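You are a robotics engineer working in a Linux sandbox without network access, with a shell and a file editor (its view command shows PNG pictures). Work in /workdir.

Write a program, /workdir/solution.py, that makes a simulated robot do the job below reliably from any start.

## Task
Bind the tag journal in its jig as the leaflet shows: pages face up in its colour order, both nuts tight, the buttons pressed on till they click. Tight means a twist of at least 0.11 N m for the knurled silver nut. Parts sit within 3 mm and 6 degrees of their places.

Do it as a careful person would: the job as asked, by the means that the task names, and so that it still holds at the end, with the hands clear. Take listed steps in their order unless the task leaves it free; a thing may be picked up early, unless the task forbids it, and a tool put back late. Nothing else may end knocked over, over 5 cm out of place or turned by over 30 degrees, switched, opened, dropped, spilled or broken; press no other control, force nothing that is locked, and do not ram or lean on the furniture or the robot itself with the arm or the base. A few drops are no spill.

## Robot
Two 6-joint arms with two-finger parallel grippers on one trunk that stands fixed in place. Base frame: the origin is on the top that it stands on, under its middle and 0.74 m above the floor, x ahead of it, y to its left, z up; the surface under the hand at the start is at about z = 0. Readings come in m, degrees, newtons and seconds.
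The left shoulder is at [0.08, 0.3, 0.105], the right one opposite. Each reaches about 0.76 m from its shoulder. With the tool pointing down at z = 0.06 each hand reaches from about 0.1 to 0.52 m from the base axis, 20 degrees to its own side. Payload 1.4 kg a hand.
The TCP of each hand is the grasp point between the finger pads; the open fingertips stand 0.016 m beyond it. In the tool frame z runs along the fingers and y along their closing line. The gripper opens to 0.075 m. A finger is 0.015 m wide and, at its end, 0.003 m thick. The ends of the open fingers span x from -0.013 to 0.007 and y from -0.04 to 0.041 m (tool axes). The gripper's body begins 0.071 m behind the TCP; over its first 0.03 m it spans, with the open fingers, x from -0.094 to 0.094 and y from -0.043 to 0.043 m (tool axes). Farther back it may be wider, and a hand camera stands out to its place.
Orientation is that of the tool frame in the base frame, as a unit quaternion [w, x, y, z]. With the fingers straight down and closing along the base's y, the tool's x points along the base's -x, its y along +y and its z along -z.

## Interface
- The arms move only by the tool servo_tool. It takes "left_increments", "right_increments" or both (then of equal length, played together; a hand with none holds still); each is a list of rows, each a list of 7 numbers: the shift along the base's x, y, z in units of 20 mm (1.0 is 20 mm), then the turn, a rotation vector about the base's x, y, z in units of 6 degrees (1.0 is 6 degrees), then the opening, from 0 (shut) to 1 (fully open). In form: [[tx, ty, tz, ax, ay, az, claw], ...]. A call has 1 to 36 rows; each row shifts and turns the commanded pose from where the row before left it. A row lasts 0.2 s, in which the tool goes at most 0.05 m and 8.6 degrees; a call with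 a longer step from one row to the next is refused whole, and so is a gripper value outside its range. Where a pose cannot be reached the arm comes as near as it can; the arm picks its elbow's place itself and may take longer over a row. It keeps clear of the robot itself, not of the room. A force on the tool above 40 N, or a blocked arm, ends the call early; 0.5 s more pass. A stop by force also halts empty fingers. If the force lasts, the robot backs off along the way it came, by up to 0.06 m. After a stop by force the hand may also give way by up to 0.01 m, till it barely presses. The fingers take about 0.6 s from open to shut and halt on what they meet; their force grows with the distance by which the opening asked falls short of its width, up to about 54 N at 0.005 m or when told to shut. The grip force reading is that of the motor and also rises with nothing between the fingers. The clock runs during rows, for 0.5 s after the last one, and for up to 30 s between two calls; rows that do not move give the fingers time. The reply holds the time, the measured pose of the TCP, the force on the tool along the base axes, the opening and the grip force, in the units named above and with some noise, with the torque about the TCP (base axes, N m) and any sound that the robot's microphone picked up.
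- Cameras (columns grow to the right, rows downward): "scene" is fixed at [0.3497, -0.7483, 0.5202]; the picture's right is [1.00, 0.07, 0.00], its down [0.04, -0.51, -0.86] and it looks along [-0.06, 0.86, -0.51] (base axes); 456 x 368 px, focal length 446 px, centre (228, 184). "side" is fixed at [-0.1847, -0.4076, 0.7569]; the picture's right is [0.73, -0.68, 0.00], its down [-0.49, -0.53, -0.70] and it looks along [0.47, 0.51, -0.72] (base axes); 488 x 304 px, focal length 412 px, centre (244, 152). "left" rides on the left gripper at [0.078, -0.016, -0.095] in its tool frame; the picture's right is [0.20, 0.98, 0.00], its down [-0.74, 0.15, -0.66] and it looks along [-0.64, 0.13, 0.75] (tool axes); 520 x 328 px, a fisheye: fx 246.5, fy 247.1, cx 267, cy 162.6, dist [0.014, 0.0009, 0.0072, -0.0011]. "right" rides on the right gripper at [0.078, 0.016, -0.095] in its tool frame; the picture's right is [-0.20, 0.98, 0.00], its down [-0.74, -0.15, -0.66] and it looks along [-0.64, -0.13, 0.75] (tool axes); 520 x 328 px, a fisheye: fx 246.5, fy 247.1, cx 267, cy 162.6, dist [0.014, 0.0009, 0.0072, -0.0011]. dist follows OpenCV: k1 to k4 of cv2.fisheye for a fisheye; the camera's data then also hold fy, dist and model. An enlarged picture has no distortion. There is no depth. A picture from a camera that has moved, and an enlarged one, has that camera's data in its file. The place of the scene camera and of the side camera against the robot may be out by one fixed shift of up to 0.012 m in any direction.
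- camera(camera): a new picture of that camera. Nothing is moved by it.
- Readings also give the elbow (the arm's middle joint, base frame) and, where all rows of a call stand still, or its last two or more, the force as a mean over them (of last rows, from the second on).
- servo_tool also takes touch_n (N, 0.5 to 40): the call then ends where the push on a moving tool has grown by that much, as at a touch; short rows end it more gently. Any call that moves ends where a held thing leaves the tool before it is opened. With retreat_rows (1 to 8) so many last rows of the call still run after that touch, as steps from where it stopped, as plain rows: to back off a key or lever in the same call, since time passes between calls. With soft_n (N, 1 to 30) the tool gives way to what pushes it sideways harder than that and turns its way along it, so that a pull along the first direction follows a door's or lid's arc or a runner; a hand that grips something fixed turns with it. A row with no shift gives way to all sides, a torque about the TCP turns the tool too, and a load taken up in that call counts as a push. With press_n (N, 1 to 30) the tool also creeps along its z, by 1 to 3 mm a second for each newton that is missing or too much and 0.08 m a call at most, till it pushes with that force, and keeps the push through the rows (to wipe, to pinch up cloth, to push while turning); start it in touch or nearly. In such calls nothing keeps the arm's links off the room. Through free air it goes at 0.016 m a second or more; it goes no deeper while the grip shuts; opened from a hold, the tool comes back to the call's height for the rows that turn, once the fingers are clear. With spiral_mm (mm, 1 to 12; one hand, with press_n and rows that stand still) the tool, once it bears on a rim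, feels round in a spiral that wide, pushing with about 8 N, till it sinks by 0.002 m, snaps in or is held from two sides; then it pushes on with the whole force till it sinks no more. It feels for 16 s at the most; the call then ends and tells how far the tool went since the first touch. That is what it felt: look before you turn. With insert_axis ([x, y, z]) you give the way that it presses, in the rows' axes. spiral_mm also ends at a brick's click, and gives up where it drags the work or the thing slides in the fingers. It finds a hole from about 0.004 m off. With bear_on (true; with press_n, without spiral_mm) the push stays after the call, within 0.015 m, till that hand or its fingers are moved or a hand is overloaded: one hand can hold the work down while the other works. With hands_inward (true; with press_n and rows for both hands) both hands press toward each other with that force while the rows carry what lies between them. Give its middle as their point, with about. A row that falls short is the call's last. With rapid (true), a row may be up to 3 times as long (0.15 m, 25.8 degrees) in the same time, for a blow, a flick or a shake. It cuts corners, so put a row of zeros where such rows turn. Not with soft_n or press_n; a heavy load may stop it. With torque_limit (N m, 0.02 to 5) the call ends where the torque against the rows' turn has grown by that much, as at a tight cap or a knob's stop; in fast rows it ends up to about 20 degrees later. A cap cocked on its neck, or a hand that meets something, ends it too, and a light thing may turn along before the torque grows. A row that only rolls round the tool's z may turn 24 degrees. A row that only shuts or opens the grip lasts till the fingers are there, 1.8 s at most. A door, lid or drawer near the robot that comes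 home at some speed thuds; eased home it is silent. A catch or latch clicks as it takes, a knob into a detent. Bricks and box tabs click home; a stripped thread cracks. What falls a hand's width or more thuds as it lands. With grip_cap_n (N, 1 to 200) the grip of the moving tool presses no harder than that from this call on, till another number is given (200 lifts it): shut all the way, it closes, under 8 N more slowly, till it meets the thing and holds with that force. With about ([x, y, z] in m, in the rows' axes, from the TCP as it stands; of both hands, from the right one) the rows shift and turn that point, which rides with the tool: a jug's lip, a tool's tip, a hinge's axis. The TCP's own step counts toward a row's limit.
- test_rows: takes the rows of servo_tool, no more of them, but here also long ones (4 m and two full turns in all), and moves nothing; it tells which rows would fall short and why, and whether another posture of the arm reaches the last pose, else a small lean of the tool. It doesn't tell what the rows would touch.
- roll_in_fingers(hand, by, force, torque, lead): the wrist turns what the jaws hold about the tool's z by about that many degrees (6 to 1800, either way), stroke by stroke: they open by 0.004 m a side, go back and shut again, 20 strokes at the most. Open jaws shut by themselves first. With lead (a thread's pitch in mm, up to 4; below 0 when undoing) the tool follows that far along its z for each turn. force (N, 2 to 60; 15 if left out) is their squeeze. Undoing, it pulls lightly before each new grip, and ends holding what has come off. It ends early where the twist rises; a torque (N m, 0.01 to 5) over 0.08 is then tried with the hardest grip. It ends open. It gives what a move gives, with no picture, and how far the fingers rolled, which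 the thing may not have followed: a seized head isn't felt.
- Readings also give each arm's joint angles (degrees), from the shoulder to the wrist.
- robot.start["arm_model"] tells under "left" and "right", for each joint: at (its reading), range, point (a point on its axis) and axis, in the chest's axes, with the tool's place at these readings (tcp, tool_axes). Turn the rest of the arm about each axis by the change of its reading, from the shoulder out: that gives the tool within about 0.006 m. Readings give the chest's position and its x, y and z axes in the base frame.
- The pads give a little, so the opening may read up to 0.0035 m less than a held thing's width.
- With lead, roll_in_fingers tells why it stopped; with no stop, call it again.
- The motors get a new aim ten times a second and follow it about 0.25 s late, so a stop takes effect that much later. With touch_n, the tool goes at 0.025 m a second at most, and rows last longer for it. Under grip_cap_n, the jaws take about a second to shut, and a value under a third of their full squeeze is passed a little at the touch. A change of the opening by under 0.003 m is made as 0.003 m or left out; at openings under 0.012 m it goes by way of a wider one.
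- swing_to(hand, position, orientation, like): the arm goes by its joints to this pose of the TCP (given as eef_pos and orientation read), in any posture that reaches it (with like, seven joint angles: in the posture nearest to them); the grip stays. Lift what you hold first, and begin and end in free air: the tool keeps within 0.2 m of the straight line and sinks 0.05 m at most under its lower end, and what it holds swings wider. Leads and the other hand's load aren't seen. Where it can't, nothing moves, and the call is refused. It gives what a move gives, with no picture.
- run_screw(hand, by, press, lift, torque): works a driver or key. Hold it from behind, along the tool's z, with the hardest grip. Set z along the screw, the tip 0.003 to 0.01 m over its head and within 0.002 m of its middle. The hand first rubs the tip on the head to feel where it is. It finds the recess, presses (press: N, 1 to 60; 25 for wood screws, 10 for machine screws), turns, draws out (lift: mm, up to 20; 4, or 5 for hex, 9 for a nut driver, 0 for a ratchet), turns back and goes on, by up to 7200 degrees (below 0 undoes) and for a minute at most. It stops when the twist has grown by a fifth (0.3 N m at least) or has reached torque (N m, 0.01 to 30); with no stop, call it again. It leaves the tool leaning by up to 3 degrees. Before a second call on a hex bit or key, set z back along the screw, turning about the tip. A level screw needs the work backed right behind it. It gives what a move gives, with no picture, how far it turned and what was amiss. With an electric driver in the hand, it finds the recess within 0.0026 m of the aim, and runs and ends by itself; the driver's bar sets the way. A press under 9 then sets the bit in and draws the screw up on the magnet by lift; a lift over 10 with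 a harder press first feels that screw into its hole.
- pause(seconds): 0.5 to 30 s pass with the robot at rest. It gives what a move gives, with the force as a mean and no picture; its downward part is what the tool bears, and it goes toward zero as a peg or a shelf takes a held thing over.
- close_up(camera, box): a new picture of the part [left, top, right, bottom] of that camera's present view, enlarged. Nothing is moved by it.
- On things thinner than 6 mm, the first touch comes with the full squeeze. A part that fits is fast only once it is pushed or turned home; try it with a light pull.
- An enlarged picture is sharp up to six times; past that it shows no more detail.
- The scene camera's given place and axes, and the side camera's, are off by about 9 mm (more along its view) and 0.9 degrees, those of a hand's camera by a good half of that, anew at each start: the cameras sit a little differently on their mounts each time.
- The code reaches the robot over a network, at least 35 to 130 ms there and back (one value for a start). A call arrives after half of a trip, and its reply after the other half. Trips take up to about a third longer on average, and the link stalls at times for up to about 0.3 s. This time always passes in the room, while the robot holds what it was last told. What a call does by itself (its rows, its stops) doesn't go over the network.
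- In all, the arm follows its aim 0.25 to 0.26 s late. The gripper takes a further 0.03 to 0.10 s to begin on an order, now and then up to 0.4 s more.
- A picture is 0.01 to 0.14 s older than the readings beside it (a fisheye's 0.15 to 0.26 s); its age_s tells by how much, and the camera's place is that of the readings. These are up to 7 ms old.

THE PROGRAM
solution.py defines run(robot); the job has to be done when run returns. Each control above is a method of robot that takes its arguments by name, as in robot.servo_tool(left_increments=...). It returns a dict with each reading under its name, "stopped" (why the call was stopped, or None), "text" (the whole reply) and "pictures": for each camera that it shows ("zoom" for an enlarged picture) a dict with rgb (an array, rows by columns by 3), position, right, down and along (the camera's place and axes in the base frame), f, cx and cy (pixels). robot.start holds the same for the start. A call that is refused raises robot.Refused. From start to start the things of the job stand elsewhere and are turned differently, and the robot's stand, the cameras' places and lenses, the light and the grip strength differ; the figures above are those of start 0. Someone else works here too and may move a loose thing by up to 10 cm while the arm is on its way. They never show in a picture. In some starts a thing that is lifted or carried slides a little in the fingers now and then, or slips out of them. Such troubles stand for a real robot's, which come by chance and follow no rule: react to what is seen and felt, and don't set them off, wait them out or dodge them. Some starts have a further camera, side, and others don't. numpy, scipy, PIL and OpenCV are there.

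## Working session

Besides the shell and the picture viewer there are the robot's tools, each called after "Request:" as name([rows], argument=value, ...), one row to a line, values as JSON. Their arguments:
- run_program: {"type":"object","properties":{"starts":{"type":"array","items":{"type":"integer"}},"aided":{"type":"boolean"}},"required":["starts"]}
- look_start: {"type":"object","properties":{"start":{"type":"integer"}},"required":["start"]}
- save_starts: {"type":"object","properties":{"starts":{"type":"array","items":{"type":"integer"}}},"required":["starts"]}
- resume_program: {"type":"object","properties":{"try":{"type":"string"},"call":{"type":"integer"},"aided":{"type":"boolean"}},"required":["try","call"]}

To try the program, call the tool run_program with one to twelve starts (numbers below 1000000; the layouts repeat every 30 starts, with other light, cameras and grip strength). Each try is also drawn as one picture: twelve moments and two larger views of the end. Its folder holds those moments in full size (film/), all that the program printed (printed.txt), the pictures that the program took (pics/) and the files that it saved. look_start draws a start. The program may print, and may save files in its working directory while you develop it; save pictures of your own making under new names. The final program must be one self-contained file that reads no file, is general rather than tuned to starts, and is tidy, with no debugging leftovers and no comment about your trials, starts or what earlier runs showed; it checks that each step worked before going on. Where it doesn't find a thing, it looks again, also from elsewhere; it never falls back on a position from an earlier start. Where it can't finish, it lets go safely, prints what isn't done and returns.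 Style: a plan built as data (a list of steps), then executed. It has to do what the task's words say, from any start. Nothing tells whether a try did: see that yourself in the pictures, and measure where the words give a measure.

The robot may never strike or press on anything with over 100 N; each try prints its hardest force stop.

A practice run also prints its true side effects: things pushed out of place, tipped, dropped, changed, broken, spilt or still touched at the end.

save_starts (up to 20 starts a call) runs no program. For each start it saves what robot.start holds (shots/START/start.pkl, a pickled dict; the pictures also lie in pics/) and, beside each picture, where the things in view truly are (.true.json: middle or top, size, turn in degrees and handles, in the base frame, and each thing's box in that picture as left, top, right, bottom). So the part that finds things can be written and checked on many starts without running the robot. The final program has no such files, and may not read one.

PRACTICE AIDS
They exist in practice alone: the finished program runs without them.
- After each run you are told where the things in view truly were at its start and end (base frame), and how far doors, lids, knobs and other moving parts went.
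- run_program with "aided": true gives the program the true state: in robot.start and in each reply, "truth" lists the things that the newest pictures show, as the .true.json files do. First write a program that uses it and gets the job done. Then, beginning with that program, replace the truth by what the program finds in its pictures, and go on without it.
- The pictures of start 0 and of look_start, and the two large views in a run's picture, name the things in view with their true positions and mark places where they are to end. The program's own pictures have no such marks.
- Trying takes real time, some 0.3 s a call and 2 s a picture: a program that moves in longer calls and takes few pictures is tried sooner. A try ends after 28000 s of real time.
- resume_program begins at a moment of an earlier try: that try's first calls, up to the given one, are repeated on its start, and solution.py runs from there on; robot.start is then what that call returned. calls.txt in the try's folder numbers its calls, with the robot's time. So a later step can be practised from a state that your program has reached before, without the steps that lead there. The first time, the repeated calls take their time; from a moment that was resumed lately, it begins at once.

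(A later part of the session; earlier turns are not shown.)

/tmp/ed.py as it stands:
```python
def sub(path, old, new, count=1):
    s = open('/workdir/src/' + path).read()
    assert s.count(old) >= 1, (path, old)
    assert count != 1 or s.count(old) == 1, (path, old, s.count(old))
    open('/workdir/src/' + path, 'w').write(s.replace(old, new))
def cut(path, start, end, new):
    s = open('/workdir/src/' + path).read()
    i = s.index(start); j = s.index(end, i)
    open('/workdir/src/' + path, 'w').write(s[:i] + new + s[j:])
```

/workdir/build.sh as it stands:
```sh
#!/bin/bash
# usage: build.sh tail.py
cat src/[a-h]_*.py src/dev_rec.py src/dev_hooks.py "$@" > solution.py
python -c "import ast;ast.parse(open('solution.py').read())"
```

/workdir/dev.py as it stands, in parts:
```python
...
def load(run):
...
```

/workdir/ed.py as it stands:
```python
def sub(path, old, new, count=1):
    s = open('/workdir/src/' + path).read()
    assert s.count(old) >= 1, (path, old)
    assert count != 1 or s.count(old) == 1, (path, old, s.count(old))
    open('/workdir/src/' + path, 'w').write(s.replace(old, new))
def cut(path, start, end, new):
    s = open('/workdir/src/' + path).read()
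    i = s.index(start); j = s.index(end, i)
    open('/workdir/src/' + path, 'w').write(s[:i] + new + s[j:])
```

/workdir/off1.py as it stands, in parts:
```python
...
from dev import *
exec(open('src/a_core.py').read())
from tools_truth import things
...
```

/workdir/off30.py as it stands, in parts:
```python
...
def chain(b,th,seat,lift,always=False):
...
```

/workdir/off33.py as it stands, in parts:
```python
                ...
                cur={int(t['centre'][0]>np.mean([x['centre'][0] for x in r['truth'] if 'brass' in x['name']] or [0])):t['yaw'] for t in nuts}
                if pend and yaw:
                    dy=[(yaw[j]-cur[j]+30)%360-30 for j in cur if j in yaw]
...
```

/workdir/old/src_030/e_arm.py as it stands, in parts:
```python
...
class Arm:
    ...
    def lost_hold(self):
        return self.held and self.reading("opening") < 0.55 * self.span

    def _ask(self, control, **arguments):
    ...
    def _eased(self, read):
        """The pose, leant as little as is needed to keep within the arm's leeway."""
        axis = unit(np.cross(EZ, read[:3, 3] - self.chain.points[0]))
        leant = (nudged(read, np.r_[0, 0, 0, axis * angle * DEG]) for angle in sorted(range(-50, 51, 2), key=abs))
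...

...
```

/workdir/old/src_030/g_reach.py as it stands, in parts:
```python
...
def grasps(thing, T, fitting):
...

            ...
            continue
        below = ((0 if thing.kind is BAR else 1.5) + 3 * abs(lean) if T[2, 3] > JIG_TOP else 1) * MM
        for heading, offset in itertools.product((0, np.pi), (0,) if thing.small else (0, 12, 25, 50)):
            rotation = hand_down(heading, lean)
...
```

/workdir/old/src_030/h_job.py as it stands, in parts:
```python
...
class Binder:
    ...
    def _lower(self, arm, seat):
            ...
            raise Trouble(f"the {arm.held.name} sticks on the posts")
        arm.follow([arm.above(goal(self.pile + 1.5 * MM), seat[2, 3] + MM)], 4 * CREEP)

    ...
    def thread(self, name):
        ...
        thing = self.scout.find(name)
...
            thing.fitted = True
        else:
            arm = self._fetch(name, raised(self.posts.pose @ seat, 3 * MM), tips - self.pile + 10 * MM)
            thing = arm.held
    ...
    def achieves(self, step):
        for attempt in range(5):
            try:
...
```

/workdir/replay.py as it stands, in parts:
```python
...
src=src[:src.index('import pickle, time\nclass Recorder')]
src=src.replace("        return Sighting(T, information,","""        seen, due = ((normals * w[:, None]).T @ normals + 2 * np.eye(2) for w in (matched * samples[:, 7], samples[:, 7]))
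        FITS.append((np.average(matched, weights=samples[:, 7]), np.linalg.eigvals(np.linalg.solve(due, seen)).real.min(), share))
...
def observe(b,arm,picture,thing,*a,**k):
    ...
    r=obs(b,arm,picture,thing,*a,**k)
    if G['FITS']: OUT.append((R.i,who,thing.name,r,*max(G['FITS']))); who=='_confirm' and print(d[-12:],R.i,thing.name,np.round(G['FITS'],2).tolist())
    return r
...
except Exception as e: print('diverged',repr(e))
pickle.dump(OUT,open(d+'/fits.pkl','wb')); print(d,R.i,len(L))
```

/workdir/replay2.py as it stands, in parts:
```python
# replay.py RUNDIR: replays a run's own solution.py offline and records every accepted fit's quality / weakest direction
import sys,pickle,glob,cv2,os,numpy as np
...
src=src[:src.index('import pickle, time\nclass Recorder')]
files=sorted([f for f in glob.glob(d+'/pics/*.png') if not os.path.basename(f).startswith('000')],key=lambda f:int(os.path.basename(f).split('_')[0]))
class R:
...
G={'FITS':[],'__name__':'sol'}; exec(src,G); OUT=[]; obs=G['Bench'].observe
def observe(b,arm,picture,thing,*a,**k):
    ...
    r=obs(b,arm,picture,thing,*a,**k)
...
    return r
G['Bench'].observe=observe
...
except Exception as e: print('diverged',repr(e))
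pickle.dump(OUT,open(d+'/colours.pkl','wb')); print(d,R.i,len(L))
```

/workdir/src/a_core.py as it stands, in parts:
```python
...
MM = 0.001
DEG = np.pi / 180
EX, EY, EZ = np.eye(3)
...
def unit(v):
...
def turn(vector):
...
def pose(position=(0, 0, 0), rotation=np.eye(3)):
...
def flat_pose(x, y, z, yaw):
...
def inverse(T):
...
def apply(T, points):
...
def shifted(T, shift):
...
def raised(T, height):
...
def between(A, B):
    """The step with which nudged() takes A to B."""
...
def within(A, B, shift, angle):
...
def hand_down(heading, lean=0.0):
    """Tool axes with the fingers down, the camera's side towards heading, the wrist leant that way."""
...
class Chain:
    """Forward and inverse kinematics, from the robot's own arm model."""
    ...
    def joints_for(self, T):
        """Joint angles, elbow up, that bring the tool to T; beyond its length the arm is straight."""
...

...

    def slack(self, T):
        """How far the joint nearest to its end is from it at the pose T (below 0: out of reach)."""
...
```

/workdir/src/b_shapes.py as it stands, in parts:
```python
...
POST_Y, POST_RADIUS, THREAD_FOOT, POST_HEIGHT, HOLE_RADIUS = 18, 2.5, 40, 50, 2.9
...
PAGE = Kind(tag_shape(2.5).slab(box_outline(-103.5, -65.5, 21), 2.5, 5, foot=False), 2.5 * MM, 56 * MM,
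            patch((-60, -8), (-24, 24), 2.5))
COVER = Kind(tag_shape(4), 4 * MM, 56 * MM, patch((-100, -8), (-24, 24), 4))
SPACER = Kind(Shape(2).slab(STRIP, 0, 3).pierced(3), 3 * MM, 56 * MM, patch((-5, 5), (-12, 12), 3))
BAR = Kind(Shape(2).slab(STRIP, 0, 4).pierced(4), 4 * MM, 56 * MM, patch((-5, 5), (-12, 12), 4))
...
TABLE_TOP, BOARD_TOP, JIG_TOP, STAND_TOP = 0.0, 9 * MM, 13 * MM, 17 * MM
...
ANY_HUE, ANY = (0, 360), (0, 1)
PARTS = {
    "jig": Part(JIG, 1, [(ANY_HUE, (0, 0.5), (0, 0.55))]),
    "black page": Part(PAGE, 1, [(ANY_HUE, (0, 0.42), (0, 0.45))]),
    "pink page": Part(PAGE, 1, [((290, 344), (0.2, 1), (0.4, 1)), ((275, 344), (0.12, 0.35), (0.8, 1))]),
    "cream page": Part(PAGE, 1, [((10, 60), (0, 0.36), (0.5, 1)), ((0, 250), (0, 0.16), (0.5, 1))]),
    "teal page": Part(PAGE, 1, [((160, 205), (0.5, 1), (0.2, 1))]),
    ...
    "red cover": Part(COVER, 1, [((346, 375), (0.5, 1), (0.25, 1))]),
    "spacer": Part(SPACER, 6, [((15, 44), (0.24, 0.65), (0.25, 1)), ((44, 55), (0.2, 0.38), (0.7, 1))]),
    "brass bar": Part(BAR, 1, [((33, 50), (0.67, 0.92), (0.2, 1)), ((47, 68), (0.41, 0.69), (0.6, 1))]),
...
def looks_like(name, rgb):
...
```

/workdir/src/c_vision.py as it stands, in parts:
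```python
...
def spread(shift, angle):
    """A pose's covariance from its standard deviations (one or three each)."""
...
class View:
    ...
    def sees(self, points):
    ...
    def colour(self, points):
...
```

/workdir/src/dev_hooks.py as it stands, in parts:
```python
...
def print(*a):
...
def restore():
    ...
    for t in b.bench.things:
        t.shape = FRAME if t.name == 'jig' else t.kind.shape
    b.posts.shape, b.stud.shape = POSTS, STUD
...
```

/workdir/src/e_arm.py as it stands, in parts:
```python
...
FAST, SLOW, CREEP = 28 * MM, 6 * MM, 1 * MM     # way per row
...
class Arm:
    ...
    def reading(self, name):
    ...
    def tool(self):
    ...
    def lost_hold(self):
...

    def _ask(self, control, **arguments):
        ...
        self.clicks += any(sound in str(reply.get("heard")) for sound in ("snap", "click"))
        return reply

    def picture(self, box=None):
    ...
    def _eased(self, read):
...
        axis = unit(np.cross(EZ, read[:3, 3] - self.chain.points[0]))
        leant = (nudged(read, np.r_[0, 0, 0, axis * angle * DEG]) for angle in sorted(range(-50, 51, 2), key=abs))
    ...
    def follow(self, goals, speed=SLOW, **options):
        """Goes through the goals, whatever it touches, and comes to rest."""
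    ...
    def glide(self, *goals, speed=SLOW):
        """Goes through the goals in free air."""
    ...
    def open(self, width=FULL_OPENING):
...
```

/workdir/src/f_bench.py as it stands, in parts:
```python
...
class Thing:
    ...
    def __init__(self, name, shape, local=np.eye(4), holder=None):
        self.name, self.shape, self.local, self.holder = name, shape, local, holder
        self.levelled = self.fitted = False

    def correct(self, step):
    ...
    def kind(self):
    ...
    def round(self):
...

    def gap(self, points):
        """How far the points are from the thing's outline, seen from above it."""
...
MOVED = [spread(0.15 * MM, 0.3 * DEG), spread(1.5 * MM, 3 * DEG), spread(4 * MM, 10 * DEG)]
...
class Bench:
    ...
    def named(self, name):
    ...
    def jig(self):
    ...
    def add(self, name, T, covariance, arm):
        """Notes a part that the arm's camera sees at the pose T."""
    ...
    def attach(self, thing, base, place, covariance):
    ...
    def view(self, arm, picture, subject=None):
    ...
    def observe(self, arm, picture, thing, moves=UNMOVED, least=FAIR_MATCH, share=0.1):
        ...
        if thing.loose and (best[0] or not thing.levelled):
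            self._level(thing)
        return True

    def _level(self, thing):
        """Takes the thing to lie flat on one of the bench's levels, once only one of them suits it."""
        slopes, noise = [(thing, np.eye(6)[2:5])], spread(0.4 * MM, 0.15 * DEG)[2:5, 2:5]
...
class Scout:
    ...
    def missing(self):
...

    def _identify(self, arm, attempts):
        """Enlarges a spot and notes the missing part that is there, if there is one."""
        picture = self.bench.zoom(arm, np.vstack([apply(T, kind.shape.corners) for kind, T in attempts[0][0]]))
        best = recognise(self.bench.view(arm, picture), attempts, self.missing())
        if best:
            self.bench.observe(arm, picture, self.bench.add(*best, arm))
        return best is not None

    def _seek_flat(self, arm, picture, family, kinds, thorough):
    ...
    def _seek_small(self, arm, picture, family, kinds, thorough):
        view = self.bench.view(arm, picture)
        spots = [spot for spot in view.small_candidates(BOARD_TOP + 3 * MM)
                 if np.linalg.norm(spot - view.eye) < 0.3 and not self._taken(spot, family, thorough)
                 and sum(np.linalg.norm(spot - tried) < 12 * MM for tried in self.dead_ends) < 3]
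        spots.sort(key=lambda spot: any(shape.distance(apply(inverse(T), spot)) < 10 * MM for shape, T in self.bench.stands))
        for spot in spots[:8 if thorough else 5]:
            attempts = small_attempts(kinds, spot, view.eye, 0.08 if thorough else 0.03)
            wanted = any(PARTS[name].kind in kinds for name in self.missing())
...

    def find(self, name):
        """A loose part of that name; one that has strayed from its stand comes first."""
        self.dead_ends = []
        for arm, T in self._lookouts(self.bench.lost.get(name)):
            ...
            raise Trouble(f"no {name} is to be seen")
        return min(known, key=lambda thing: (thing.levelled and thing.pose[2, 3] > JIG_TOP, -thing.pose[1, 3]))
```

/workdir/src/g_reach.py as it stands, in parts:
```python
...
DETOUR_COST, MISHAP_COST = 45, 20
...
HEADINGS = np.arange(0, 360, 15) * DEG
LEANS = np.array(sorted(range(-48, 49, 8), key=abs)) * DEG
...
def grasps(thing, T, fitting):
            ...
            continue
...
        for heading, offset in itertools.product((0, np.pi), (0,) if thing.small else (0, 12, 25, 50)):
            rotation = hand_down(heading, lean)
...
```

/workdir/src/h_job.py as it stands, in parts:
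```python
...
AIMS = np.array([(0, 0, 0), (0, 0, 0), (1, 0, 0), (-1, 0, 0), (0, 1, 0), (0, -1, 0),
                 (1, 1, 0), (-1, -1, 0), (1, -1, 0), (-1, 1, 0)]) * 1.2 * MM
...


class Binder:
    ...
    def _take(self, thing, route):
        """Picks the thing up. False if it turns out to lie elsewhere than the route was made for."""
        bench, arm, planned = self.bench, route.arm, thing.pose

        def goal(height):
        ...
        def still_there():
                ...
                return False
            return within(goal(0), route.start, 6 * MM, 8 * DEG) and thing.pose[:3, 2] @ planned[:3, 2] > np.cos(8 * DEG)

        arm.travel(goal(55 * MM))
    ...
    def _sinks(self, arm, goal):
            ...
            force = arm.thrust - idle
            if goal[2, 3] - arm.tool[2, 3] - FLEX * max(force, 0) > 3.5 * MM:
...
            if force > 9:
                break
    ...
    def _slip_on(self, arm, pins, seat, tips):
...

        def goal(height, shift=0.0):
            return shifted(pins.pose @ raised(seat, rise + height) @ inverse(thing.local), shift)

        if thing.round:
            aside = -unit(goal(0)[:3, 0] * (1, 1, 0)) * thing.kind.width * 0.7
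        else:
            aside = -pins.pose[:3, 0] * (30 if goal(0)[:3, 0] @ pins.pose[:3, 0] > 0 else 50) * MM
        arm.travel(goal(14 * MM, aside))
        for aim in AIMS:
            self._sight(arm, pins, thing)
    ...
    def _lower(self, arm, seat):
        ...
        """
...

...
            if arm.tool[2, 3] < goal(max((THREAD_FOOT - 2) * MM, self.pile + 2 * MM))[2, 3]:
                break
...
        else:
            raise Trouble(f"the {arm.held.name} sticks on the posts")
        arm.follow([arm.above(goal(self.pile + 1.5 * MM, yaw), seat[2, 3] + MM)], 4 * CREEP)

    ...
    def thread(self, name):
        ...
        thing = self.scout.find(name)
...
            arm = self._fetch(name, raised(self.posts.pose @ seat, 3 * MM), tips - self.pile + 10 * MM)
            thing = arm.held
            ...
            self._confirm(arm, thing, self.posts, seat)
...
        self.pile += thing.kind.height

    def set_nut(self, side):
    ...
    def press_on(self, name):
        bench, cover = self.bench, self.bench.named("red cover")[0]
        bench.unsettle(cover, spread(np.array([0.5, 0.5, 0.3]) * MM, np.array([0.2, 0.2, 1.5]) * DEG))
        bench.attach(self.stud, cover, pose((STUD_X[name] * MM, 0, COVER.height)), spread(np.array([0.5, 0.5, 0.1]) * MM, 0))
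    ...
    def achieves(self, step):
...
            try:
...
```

```bash
cd /workdir && python - <<'E'
s=open('replay.py').read()
a=s.index('src=src.replace('); b=s.index('files=sorted'); s=s[:a]+s[b:]
a=s.index("    if G['FITS']:"); b=s.index('    return r\nG[')
s=s[:a]+"""    if r and thing.name in G['PARTS'] and thing.loose and not thing.round:
        v=b.view(arm,picture,thing); c=v.colour(G['apply'](thing.pose,thing.kind.face))
        if c is not None: OUT.append((R.i,who,thing.name,id(thing),c,np.linalg.norm(thing.middle-v.eye)))
"""+s[b:]
open('replay2.py','w').write(s.replace('fits.pkl','colours.pkl'))
E
(ls -d runs/030_* runs/029_* | sed 's/$/ 125/' | OMP_NUM_THREADS=1 OPENBLAS_NUM_THREADS=1 xargs -P2 -L1 timeout 300 python replay2.py > /tmp/replay2.txt 2>&1 &)
cat > e1.py <<'E'
from ed import *
# deeper grasp on stands
sub('g_reach.py', """        below = ((0 if thing.kind is BAR else 1.5) + 3 * abs(lean) if T[2, 3] > JIG_TOP else 1) * MM
""", """        on_stand = abs(T[2, 3] - STAND_TOP) < 2 * MM
        below = (GRASP_DEPTHS[thing.kind] + 3 * abs(lean) if on_stand else 1 + abs(lean)) * MM
""")
sub('g_reach.py', "HEADINGS = np", "GRASP_DEPTHS = {PAGE: 3, SPACER: 2.5, COVER: 1.5, BAR: 0}      # mm below the plate; the top ones leave less room\nHEADINGS = np")
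# roll limit
sub('e_arm.py', '''        """The pose, leant as little as is needed to keep within the arm's leeway."""
''', '''        """The pose, rolled and leant as little as is needed to keep within the arm's leeway."""
        read = self.chain.unrolled(read, 2.5 * DEG)
''')
sub('a_core.py', "    def slack(self, T):", '''    def unrolled(self, T, margin):
        """T, turned about the last joint till that is at least the margin from its ends."""
        roll, (low, high) = self.joints_for(T)[5], self.limits[5]
        excess = roll - np.clip(roll, low + margin, high - margin)
        return T @ pose(rotation=turn(-excess * self.axes[5] @ self.tool[:3, :3]))

    def slack(self, T):''')
sub('e_arm.py', """        return self.held and self.reading("opening") < 0.55 * self.span
""", """        return self.held and (self.reading("opening") < 0.55 * self.span or "left the tool" in self.reply["text"])
""")
# sinking
sub('h_job.py', """            if goal[2, 3] - arm.tool[2, 3] - FLEX * max(force, 0) > 3.5 * MM:
                return True
""", """            if goal[2, 3] - arm.tool[2, 3] - FLEX * max(force, 0) > 3.5 * MM:
                return np.linalg.norm(between(goal, arm.tool)[:2]) < 4 * MM
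""")
sub('h_job.py', """        def goal(height, shift=0.0):
            return shifted(raised(seat, height - self.pile) @ inverse(arm.held.local), shift)

        for aim in np.vstack([AIMS / 2, AIMS[::-1]]):
            arm.follow([goal((THREAD_FOOT - 5.5) * MM, aim)], 2 * SLOW)
            if arm.tool[2, 3] < goal(max((THREAD_FOOT - 2) * MM, self.pile + 2 * MM))[2, 3]:
                break
            arm.glide(goal((THREAD_FOOT + 5) * MM))
""", """        def goal(height, yaw=0.0, shift=0.0):
            return shifted(seat @ flat_pose(0, 0, height - self.pile, yaw) @ inverse(arm.held.local), shift)

        for yaw, next_yaw, aim in zip(YAWS, YAWS[1:], itertools.cycle(0.6 * AIMS)):
            arm.follow([goal((THREAD_FOOT - 5.5) * MM, yaw, aim)], 2 * SLOW)
            if arm.tool[2, 3] < goal(max((THREAD_FOOT - 2) * MM, self.pile + 2 * MM))[2, 3]:
                break
            arm.glide(goal((THREAD_FOOT + 5) * MM, next_yaw))
""")
sub('h_job.py', "goal(self.pile + 1.5 * MM), seat", "goal(self.pile + 1.5 * MM, yaw), seat")
sub('h_job.py', "(-1, 1, 0)]) * 1.2 * MM\n", "(-1, 1, 0)]) * 1.2 * MM\nYAWS = np.array([0, 0, 0] + [0, 0.8, -0.8, 0.4, -0.4, 1.5, -1.5] * 4) * DEG\n")
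sub('h_job.py', """        if any(within(self.posts.pose @ seat @ T, thing.pose, 4.5 * MM, 4 * DEG) for T in symmetries(thing.kind)):
            thing.fitted = True
        else:
""", """        if not any(within(self.posts.pose @ seat @ T, thing.pose, 4.5 * MM, 4 * DEG) for T in symmetries(thing.kind)):
""")
sub('h_job.py', "        self.pile += thing.kind.height\n", "        self.bench.attach(thing, self.posts, seat, MOVED[0])\n        self.pile += thing.kind.height\n")
sub('h_job.py', "for attempt in range(5):", "for attempt in range(7):")
E
python e1.py; grep -n "stud" src/h_job.py | head; ./tr.py 030:149 -g 'obs . (red|stud)' -w 140 | tail -14
```

```text
21:        self.posts, self.stud = Thing("posts", POSTS), Thing("stud", STUD)
109:    # -------- setting a part on posts or on a stud
288:        bench.attach(self.stud, cover, pose((STUD_X[name] * MM, 0, COVER.height)), spread(np.array([0.5, 0.5, 0.1]) * MM, 0))
289:        arm = self._fetch(name, self.stud.pose, 20 * MM)
291:        seat = self._slip_on(arm, self.stud, np.eye(4), STUD_HEIGHT * MM)
292:        home = self.stud.pose @ seat @ inverse(button.local)
301:        bench.attach(button, self.stud, seat, MOVED[0])
[837] obs r red cover True q64 sh0.26 chi14 [1.2 -0.0 -0.4 -0.3 -0.2 -0.1] at [344.4 29.6 45.3] T[4,5,2] y-90 t2
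[837] obs r stud None
[839] obs r red cover True q100 sh0.26 chi12 [1.0 -0.4 -0.1 -0.5 0.1 -0.1] at [344.7 29.7 45.2] T[4,5,2] y-90 t2
[839] obs r stud None
[841] obs r red cover True q100 sh0.26 chi8 [-0.3 -0.3 0.4 -0.2 0.1 -0.2] at [344.6 29.6 45.2] T[4,5,2] y-90 t2
[841] obs r stud None
[867] obs r red cover True q100 sh0.30 chi6 [-1.8 1.5 -0.4 -0.1 0.1 0.8] at [343.9 30.5 45.1] T[5,5,2] y-90 t2
[867] obs r stud True q97 sh1.00 chi1 [-0.0 0.6 -0.1 -0.9 0.1 0.0] at [342.3 -61.8 50.3] 
[869] obs r red cover True q98 sh0.21 chi1 [-0.1 0.2 0.3 -0.1 -0.2 0.0] at [343.9 30.6 45.0] T[5,5,2] y-90 t2
[869] obs r stud None
[871] obs r red cover True q98 sh0.20 chi1 [0.2 0.0 0.2 -0.1 -0.0 0.0] at [343.9 30.7 45.1] T[5,5,2] y-90 t2
[871] obs r stud None
[873] obs r red cover True q98 sh0.21 chi1 [0.1 -0.2 -0.0 -0.1 0.0 0.0] at [343.9 30.6 45.1] T[5,5,2] y-90 t2
[873] obs r stud None
```

```bash
cd /workdir && cat > e1.py <<'E'
from ed import *
sub('h_job.py', "spread(np.array([0.5, 0.5, 0.3]) * MM, np.array([0.2, 0.2, 1.5]) * DEG))", "spread(0.7 * MM, np.array([0.5, 0.5, 1.5]) * DEG))")
E
python e1.py; sleep 420; grep -c diverged /tmp/replay2.txt
```

```text
11
```

```bash
cd /workdir && for i in $(seq 50); do pgrep -f replay2.py >/dev/null || break; sleep 10; done; cat > off49.py <<'E'
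from lib import *
import collections
C=collections.Counter(); odd=[]; per=collections.defaultdict(collections.Counter)
for f in sorted(glob.glob('runs/0*/colours.pkl')):
    for i,who,name,ident,c,dist in pickle.load(open(f,'rb')):
        if name=='jig': continue
        fam=[n for n in PARTS if (n in('spacer','brass bar'))==(name in('spacer','brass bar')) and PARTS[n].kind in (PAGE,COVER,SPACER,BAR)]
        v=tuple(n for n in fam if looks_like(n,c)); C[name,v]+=1; per[f[5:-12],name,ident].update(v or ('-',))
        if v!=(name,): odd.append((name,f[14:-12],i,who[:4],v,np.round(cv2.cvtColor(np.float32([[c]])/255,cv2.COLOR_RGB2HSV)[0,0]*(1,100,100)).astype(int).tolist()))
for k,v in sorted(C.items()): print(k,v)
for k,v in per.items():
    if set(v)-{k[1],'-'}: print(k[:2],dict(v))
for n in sorted({o[0] for o in odd}): print(n,[(o[1],*o[5]) for o in odd if o[0]==n][:22])
E
python off49.py | tr -d "'"
```

```text
(black page, ()) 3
(black page, (black page,)) 170
(brass bar, ()) 22
(brass bar, (brass bar,)) 53
(brass bar, (spacer,)) 1
(cream page, (cream page,)) 60
(pink page, ()) 1
(pink page, (pink page,)) 113
(purple page, (purple page,)) 58
(red cover, (red cover,)) 71
(spacer, ()) 11
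(spacer, (brass bar,)) 3
(spacer, (spacer,)) 642
(teal page, (teal page,)) 74
(yellow page, ()) 2
(yellow page, (yellow page,)) 112
(030_start140, spacer) {spacer: 2, brass bar: 3, -: 1}
(030_start145, brass bar) {brass bar: 3, spacer: 1}
black page [(107, 207, 42, 10), (107, 210, 47, 7), (107, 206, 50, 5)]
brass bar [(103, 60, 31, 100), (103, 60, 30, 100), (103, 60, 29, 100), (105, 345, 2, 95), (105, 345, 2, 88), (105, 345, 2, 90), (107, 61, 24, 95), (96, 47, 4, 98), (96, 57, 40, 98), (96, 60, 0, 100), (97, 0, 0, 89), (105, 345, 2, 83), (134, 60, 1, 100), (134, 60, 24, 100), (138, 60, 7, 100), (139, 0, 0, 100), (142, 60, 22, 100), (145, 51, 32, 100), (149, 64, 6, 100), (149, 59, 39, 98), (149, 60, 0, 100), (150, 40, 2, 96)]
pink page [(134, 305, 9, 100)]
spacer [(102, 30, 66, 43), (105, 44, 23, 92), (97, 28, 69, 39), (97, 27, 70, 26), (102, 31, 66, 40), (134, 58, 26, 100), (134, 59, 24, 100), (134, 30, 67, 42), (134, 26, 69, 34), (140, 39, 82, 64), (140, 41, 79, 70), (140, 42, 75, 86), (140, 22, 4, 96), (145, 28, 65, 36)]
yellow page [(134, 61, 31, 88), (134, 61, 32, 90)]
```

```bash
cd /workdir && cat > off50.py <<'E'
from lib import *
import collections
per=collections.defaultdict(list)
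for f in sorted(glob.glob('runs/0*/colours.pkl')):
    for i,who,name,ident,c,dist in pickle.load(open(f,'rb')):
        if name in('spacer','brass bar'): per[f[5:-12],name,ident].append(np.round(cv2.cvtColor(np.float32([[c]])/255,cv2.COLOR_RGB2HSV)[0,0]*(1,100,100)).astype(int).tolist())
for k,v in per.items():
    if any(42<=h<=70 and 18<=s<=41 for h,s,_ in v) and k[1]=='spacer': print(k[:2],str(v).replace(' ',''))
B=np.array([c for k,v in per.items() if k[1]=='brass bar' for c in v]); print(str(sorted(B[(B[:,1]>10)&(B[:,1]<70)].tolist())).replace(' ',''))
E
python off50.py
```

```text
('029_start101', 'spacer') [[45,33,100],[35,52,99],[34,54,83],[34,51,91],[43,39,100],[32,59,84],[35,54,91],[34,54,87],[34,54,89]]
('029_start102', 'spacer') [[47,37,100],[33,53,82],[37,45,95],[32,64,56],[33,61,68],[30,66,43],[30,64,38]]
('029_start105', 'spacer') [[33,45,81],[42,24,92],[32,45,82],[34,37,93],[31,49,76],[34,40,86],[39,35,98],[41,30,84],[32,40,86]]
('029_start105', 'spacer') [[35,41,95],[44,23,92],[31,47,80],[34,40,86],[35,36,85],[40,32,99]]
('029_start105', 'spacer') [[33,44,86],[33,35,91],[34,40,85],[35,36,85],[42,29,99]]
('029_start106', 'spacer') [[50,30,100],[30,51,92],[31,52,71]]
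('029_start107', 'spacer') [[42,30,78],[39,37,57],[40,33,69],[38,45,46],[41,35,75],[42,39,45],[43,40,44]]
('029_start107', 'spacer') [[44,28,86],[40,32,74],[34,44,58],[35,42,69],[40,30,75],[39,38,61]]
('029_start107', 'spacer') [[41,30,82],[42,27,85],[35,43,67],[34,41,75],[42,30,80]]
('029_start107', 'spacer') [[47,25,89],[47,24,91],[34,44,67],[34,38,78],[35,38,81],[46,25,87]]
('029_start107', 'spacer') [[42,29,86],[34,43,76],[34,36,80],[35,37,84]]
('029_start107', 'spacer') [[49,22,94],[34,42,71],[36,38,90],[35,33,84],[34,44,66],[37,33,88]]
('029_start91', 'spacer') [[45,33,100],[32,48,88],[32,48,89],[32,50,92],[32,47,97],[40,36,100]]
('029_start97', 'spacer') [[36,45,95],[43,31,96],[39,43,90],[46,32,89]]
('029_start97', 'spacer') [[39,42,100],[44,34,90],[40,40,92]]
('030_start102', 'spacer') [[43,38,100],[33,54,81],[34,49,87],[33,55,82]]
('030_start105', 'spacer') [[33,45,87],[42,25,89],[32,45,82],[34,38,80],[41,30,89]]
('030_start105', 'spacer') [[35,41,90],[44,23,89],[31,46,81],[31,48,88]]
('030_start134', 'spacer') [[43,39,93],[46,36,100]]
('030_start134', 'spacer') [[42,40,90],[44,38,100],[42,37,96],[50,28,88]]
('030_start134', 'spacer') [[43,40,92],[50,29,100],[40,39,95],[58,26,100]]
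('030_start134', 'spacer') [[41,40,87],[42,34,97],[48,31,88]]
('030_start134', 'spacer') [[38,45,100],[59,24,100]]
('030_start140', 'spacer') [[54,33,87],[39,82,64],[54,36,98],[41,79,70],[42,75,86],[22,4,96]]
('030_start147', 'spacer') [[47,29,100],[31,43,82],[32,44,73],[33,40,91]]
('030_start147', 'spacer') [[33,39,91],[43,30,100],[31,41,80]]
[[47,68,93],[49,59,88],[50,57,93],[51,32,100],[51,58,95],[51,58,100],[51,64,99],[52,47,99],[56,45,100],[56,58,100],[57,40,98],[57,44,89],[58,32,96],[59,39,98],[60,22,100],[60,24,100],[60,29,100],[60,30,100],[60,31,100],[60,54,100],[61,24,95]]
```

```bash
cd /workdir && cat > e1.py <<'E'
from ed import *
sub('f_bench.py', "        self.levelled = self.fitted = False\n", "        self.levelled, self.fitted, self.brassiness = False, False, 0\n")
sub('f_bench.py', "    def gap(self, points):", '''    def judge_strip(self, colour):
        """Gleaming brass can pass for a pale spacer, so all views of a strip have a say in what it is."""
        self.brassiness += 3 * looks_like("brass bar", colour) - looks_like("spacer", colour)
        if self.brassiness:
            self.name = "brass bar" if self.brassiness > 0 else "spacer"
            self.shape = self.kind.shape

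    def gap(self, points):''')
sub('f_bench.py', """            self._level(thing)
        return True
""", """            self._level(thing)
        if thing.loose and thing.kind in (SPACER, BAR):
            thing.judge_strip(view.colour(apply(thing.pose, thing.kind.face)))
        return True
""")
sub('f_bench.py', """        best = recognise(self.bench.view(arm, picture), attempts, self.missing())
        if best:
            self.bench.observe(arm, picture, self.bench.add(*best, arm))
        return best is not None
""", """        view = self.bench.view(arm, picture)
        best = recognise(view, attempts, self.missing())
        if best is None or self._known(view, *best[:2]):
            return False
        self.bench.observe(arm, picture, self.bench.add(*best, arm))
        return True
""")
sub('f_bench.py', "    def _identify(self, arm, attempts):", '''    def _known(self, view, name, T):
        """Whether a known part of that name lies uncovered in the line of sight to the one seen at T."""
        sight = unit(apply(T, PARTS[name].kind.shape.middle) - view.eye)
        return any(np.linalg.norm(np.cross(sight, thing.middle - view.eye)) < 9 * MM
                   and view.sees(apply(thing.pose, thing.kind.face + EZ * MM)).mean() > 0.5
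                   for thing in self.bench.named(name))

    def _identify(self, arm, attempts):''')
sub('h_job.py', "        bench, arm, planned = self.bench, route.arm, thing.pose\n", "        bench, arm, planned, name = self.bench, route.arm, thing.pose, thing.name\n")
sub('h_job.py', """            return within(goal(0), route.start, 6 * MM, 8 * DEG) and thing.pose[:3, 2] @ planned[:3, 2] > np.cos(8 * DEG)
""", """            tilted = thing.pose[:3, 2] @ planned[:3, 2] < np.cos(8 * DEG)
            return thing.name == name and within(goal(0), route.start, 6 * MM, 8 * DEG) and not tilted
""")
sub('h_job.py', '''False if it turns out to lie elsewhere than the route was made for."""''', '''False if, from close by, it is not what or where the route was made for."""''')
sub('b_shapes.py', "((44, 55), (0.2, 0.38), (0.7, 1))", "((42, 53), (0.2, 0.38), (0.7, 1))")
sub('b_shapes.py', '[(ANY_HUE, (0, 0.42), (0, 0.45))]', '[(ANY_HUE, (0, 0.42), (0, 0.45)), (ANY_HUE, (0, 0.6), (0, 0.14))]')
E
python e1.py; cat src/dev_rec.py; sed -n '/def _seek_on_posts/,/^$/p' src/f_bench.py
```

```text
import pickle, time
class Recorder:
    def __init__(self, robot, jpeg=False):
        self._r = robot; self.start = robot.start; self.Refused = robot.Refused
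        self.jpeg = jpeg
        self.log = [('start', {}, self._pack(robot.start))]
    def _pack(self, r):
        out = {k: v for k, v in r.items() if k != 'pictures'}
        out['pictures'] = {}
        for k, p in r.get('pictures', {}).items():
            q = {a: b for a, b in p.items() if a != 'rgb'}
            im = np.ascontiguousarray(np.asarray(p['rgb'])[..., ::-1])
            q['png'] = (cv2.imencode('.jpg', im, [cv2.IMWRITE_JPEG_QUALITY, 96, cv2.IMWRITE_JPEG_SAMPLING_FACTOR, cv2.IMWRITE_JPEG_SAMPLING_FACTOR_444]) if self.jpeg else cv2.imencode('.png', im))[1].tobytes()
            out['pictures'][k] = q
        return out
    def __getattr__(self, name):
        f = getattr(self._r, name)
        def call(**kw):
            try:
                t0 = time.time(); r = f(**kw); r['wall'] = time.time() - t0
            except self.Refused as e:
                self.log.append((name, kw, {'refused': str(e), 'pictures': {}}))
                raise
            self.log.append((name, kw, self._pack(r)))
            return r
        return call
    def note(self, **kw):
        self.log[-1][2].setdefault('notes', []).append(kw)
    def dump(self):
        pickle.dump(self.log, open('log.pkl', 'wb'))
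    def _seek_on_posts(self, arm):
        """Tries whether a missing flat part hangs on the posts or leans on their tips."""
        kinds = {PARTS[name].kind for name in self.missing()} & {PAGE, COVER, SPACER, BAR}
        for jig in self.bench.named("jig"):
            guesses = [(kind, jig.pose @ pose(EZ * height * MM, turn(-EY * pitch * DEG))) for kind in kinds
                       for height in (THREAD_FOOT - 2, POST_HEIGHT) for pitch in (0, 7, 14, 21)]
            if guesses and np.linalg.norm(jig.pose[:3, 3] - arm.tool[:3, 3]) < 0.16:
                self._identify(arm, [(guesses, spread(3 * MM, 4 * DEG))])
```

```bash
cd /workdir && cat > e1.py <<'E'
from ed import *
sub('f_bench.py', """        return min(known, key=lambda thing: (thing.levelled and thing.pose[2, 3] > JIG_TOP, -thing.pose[1, 3]))
""", """        return max(known, key=self._urgency)
""")
sub('f_bench.py', '''    def find(self, name):
        """A loose part of that name; one that has strayed from its stand comes first."""
''', '''    def _urgency(self, thing):
        """Of like parts, one that lies on the jig comes first, then one that has strayed from its stand."""
        strayed = not any(within(T, thing.pose, 20 * MM, np.inf) for _, T in self.bench.stands)
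        return self.bench.jig.gap(thing.middle) == 0, strayed, thing.pose[1, 3]

    def find(self, name):
        """A loose part of that name."""
''')
E
python e1.py && sed -i 's/if pend and yaw:/if pend and yaw and set(cur)\&set(yaw):/' off33.py && python off33.py 30 | tail -7; sed -i "s/        t.shape = FRAME if t.name == 'jig' else t.kind.shape/&; t.__dict__.setdefault('brassiness', 0)/" src/dev_hooks.py; python mock.py runs/029_start102; timeout 300 python off30.py 14 16 2>&1 | cut -c1-600 | tail; python - <<'E'
from lib import *
L=pickle.load(open('runs/030_start134/log.pkl','rb')); s=L[0][2]
for side in ('left','right'):
    c=Chain(s['arm_model'][side],np.array(s['chest position']))
    for h in (0,40,60,90,180,300,320):
        T=pose((.35,.3 if side=='left' else -.3,.1),hand_down(h*DEG,.1)); U=c.unrolled(T,2.5*DEG); print(side,h,(c.joints_for(T)[5]/DEG).round(1),(c.joints_for(U)[5]/DEG).round(1),end='; ')
    print(c.limits[5]/DEG)
E
```

```text
140 
142 n11 120S>0(01) | n12 184>204(06) 120S>180 32S>51 | n1 24S>93 | n1 72SS>40
144 
145 n11 144S>193(02) | n12 184>207(05) 168S>194 24S>48 | n1 32S>68 | n1 24S>35
147 n12 24S>26 | n12 184>207(07) 176S>195 24S>49 | n0  | n1 24S>43
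149 n11 144S>184 | n12 184>210(04) 176S>193 120SS>158(01) | n1 128SS>123(03) | n1 32S>28(04)
150 n11 144S>193 | n12 184>205(07) 144S>210 24S>39 | n0  | n0 
undone []
14 2s black pa:l32/5/op74/room128 pink pag:l27/5/op74/room224 teal pag:l22/0/op74/room177 red cove:l59/20/op74/room319 nut:r0/0/op34/room95>(0.15,0.00)s0t0
16 1s black pa:r34/10/op74/room90 cream pa:r35/10/op74/room325 teal pag:r58/20/op74/room180 purple p:l91/30/op74/room269
left 0 180.0 107.7; left 40 -136.4 -113.6; left 60 -115.2 -115.2; left 90 -84.6 -84.6; left 180 0.0 0.0; left 300 115.2 115.2; left 320 136.4 113.6; [-118.  118.]
right 0 180.0 107.7; right 40 136.4 113.6; right 60 115.2 115.2; right 90 84.6 84.6; right 180 -0.0 -0.0; right 300 -115.3 -115.3; right 320 -136.5 -113.6; [-118.  118.]
```

```bash
cd /workdir && grep -l crack runs/0[23]*/trace.txt; grep -ho 'heard: [a-z ,]*' runs/030_*/trace.txt | sort | uniq -c
./build.sh && rm -rf old/src_031 && cp -r src old/src_031 && df -h /workdir | tail -1
```

```text
     20 heard: snap
/dev/vda        252G  9.2G   72G  12% /
```

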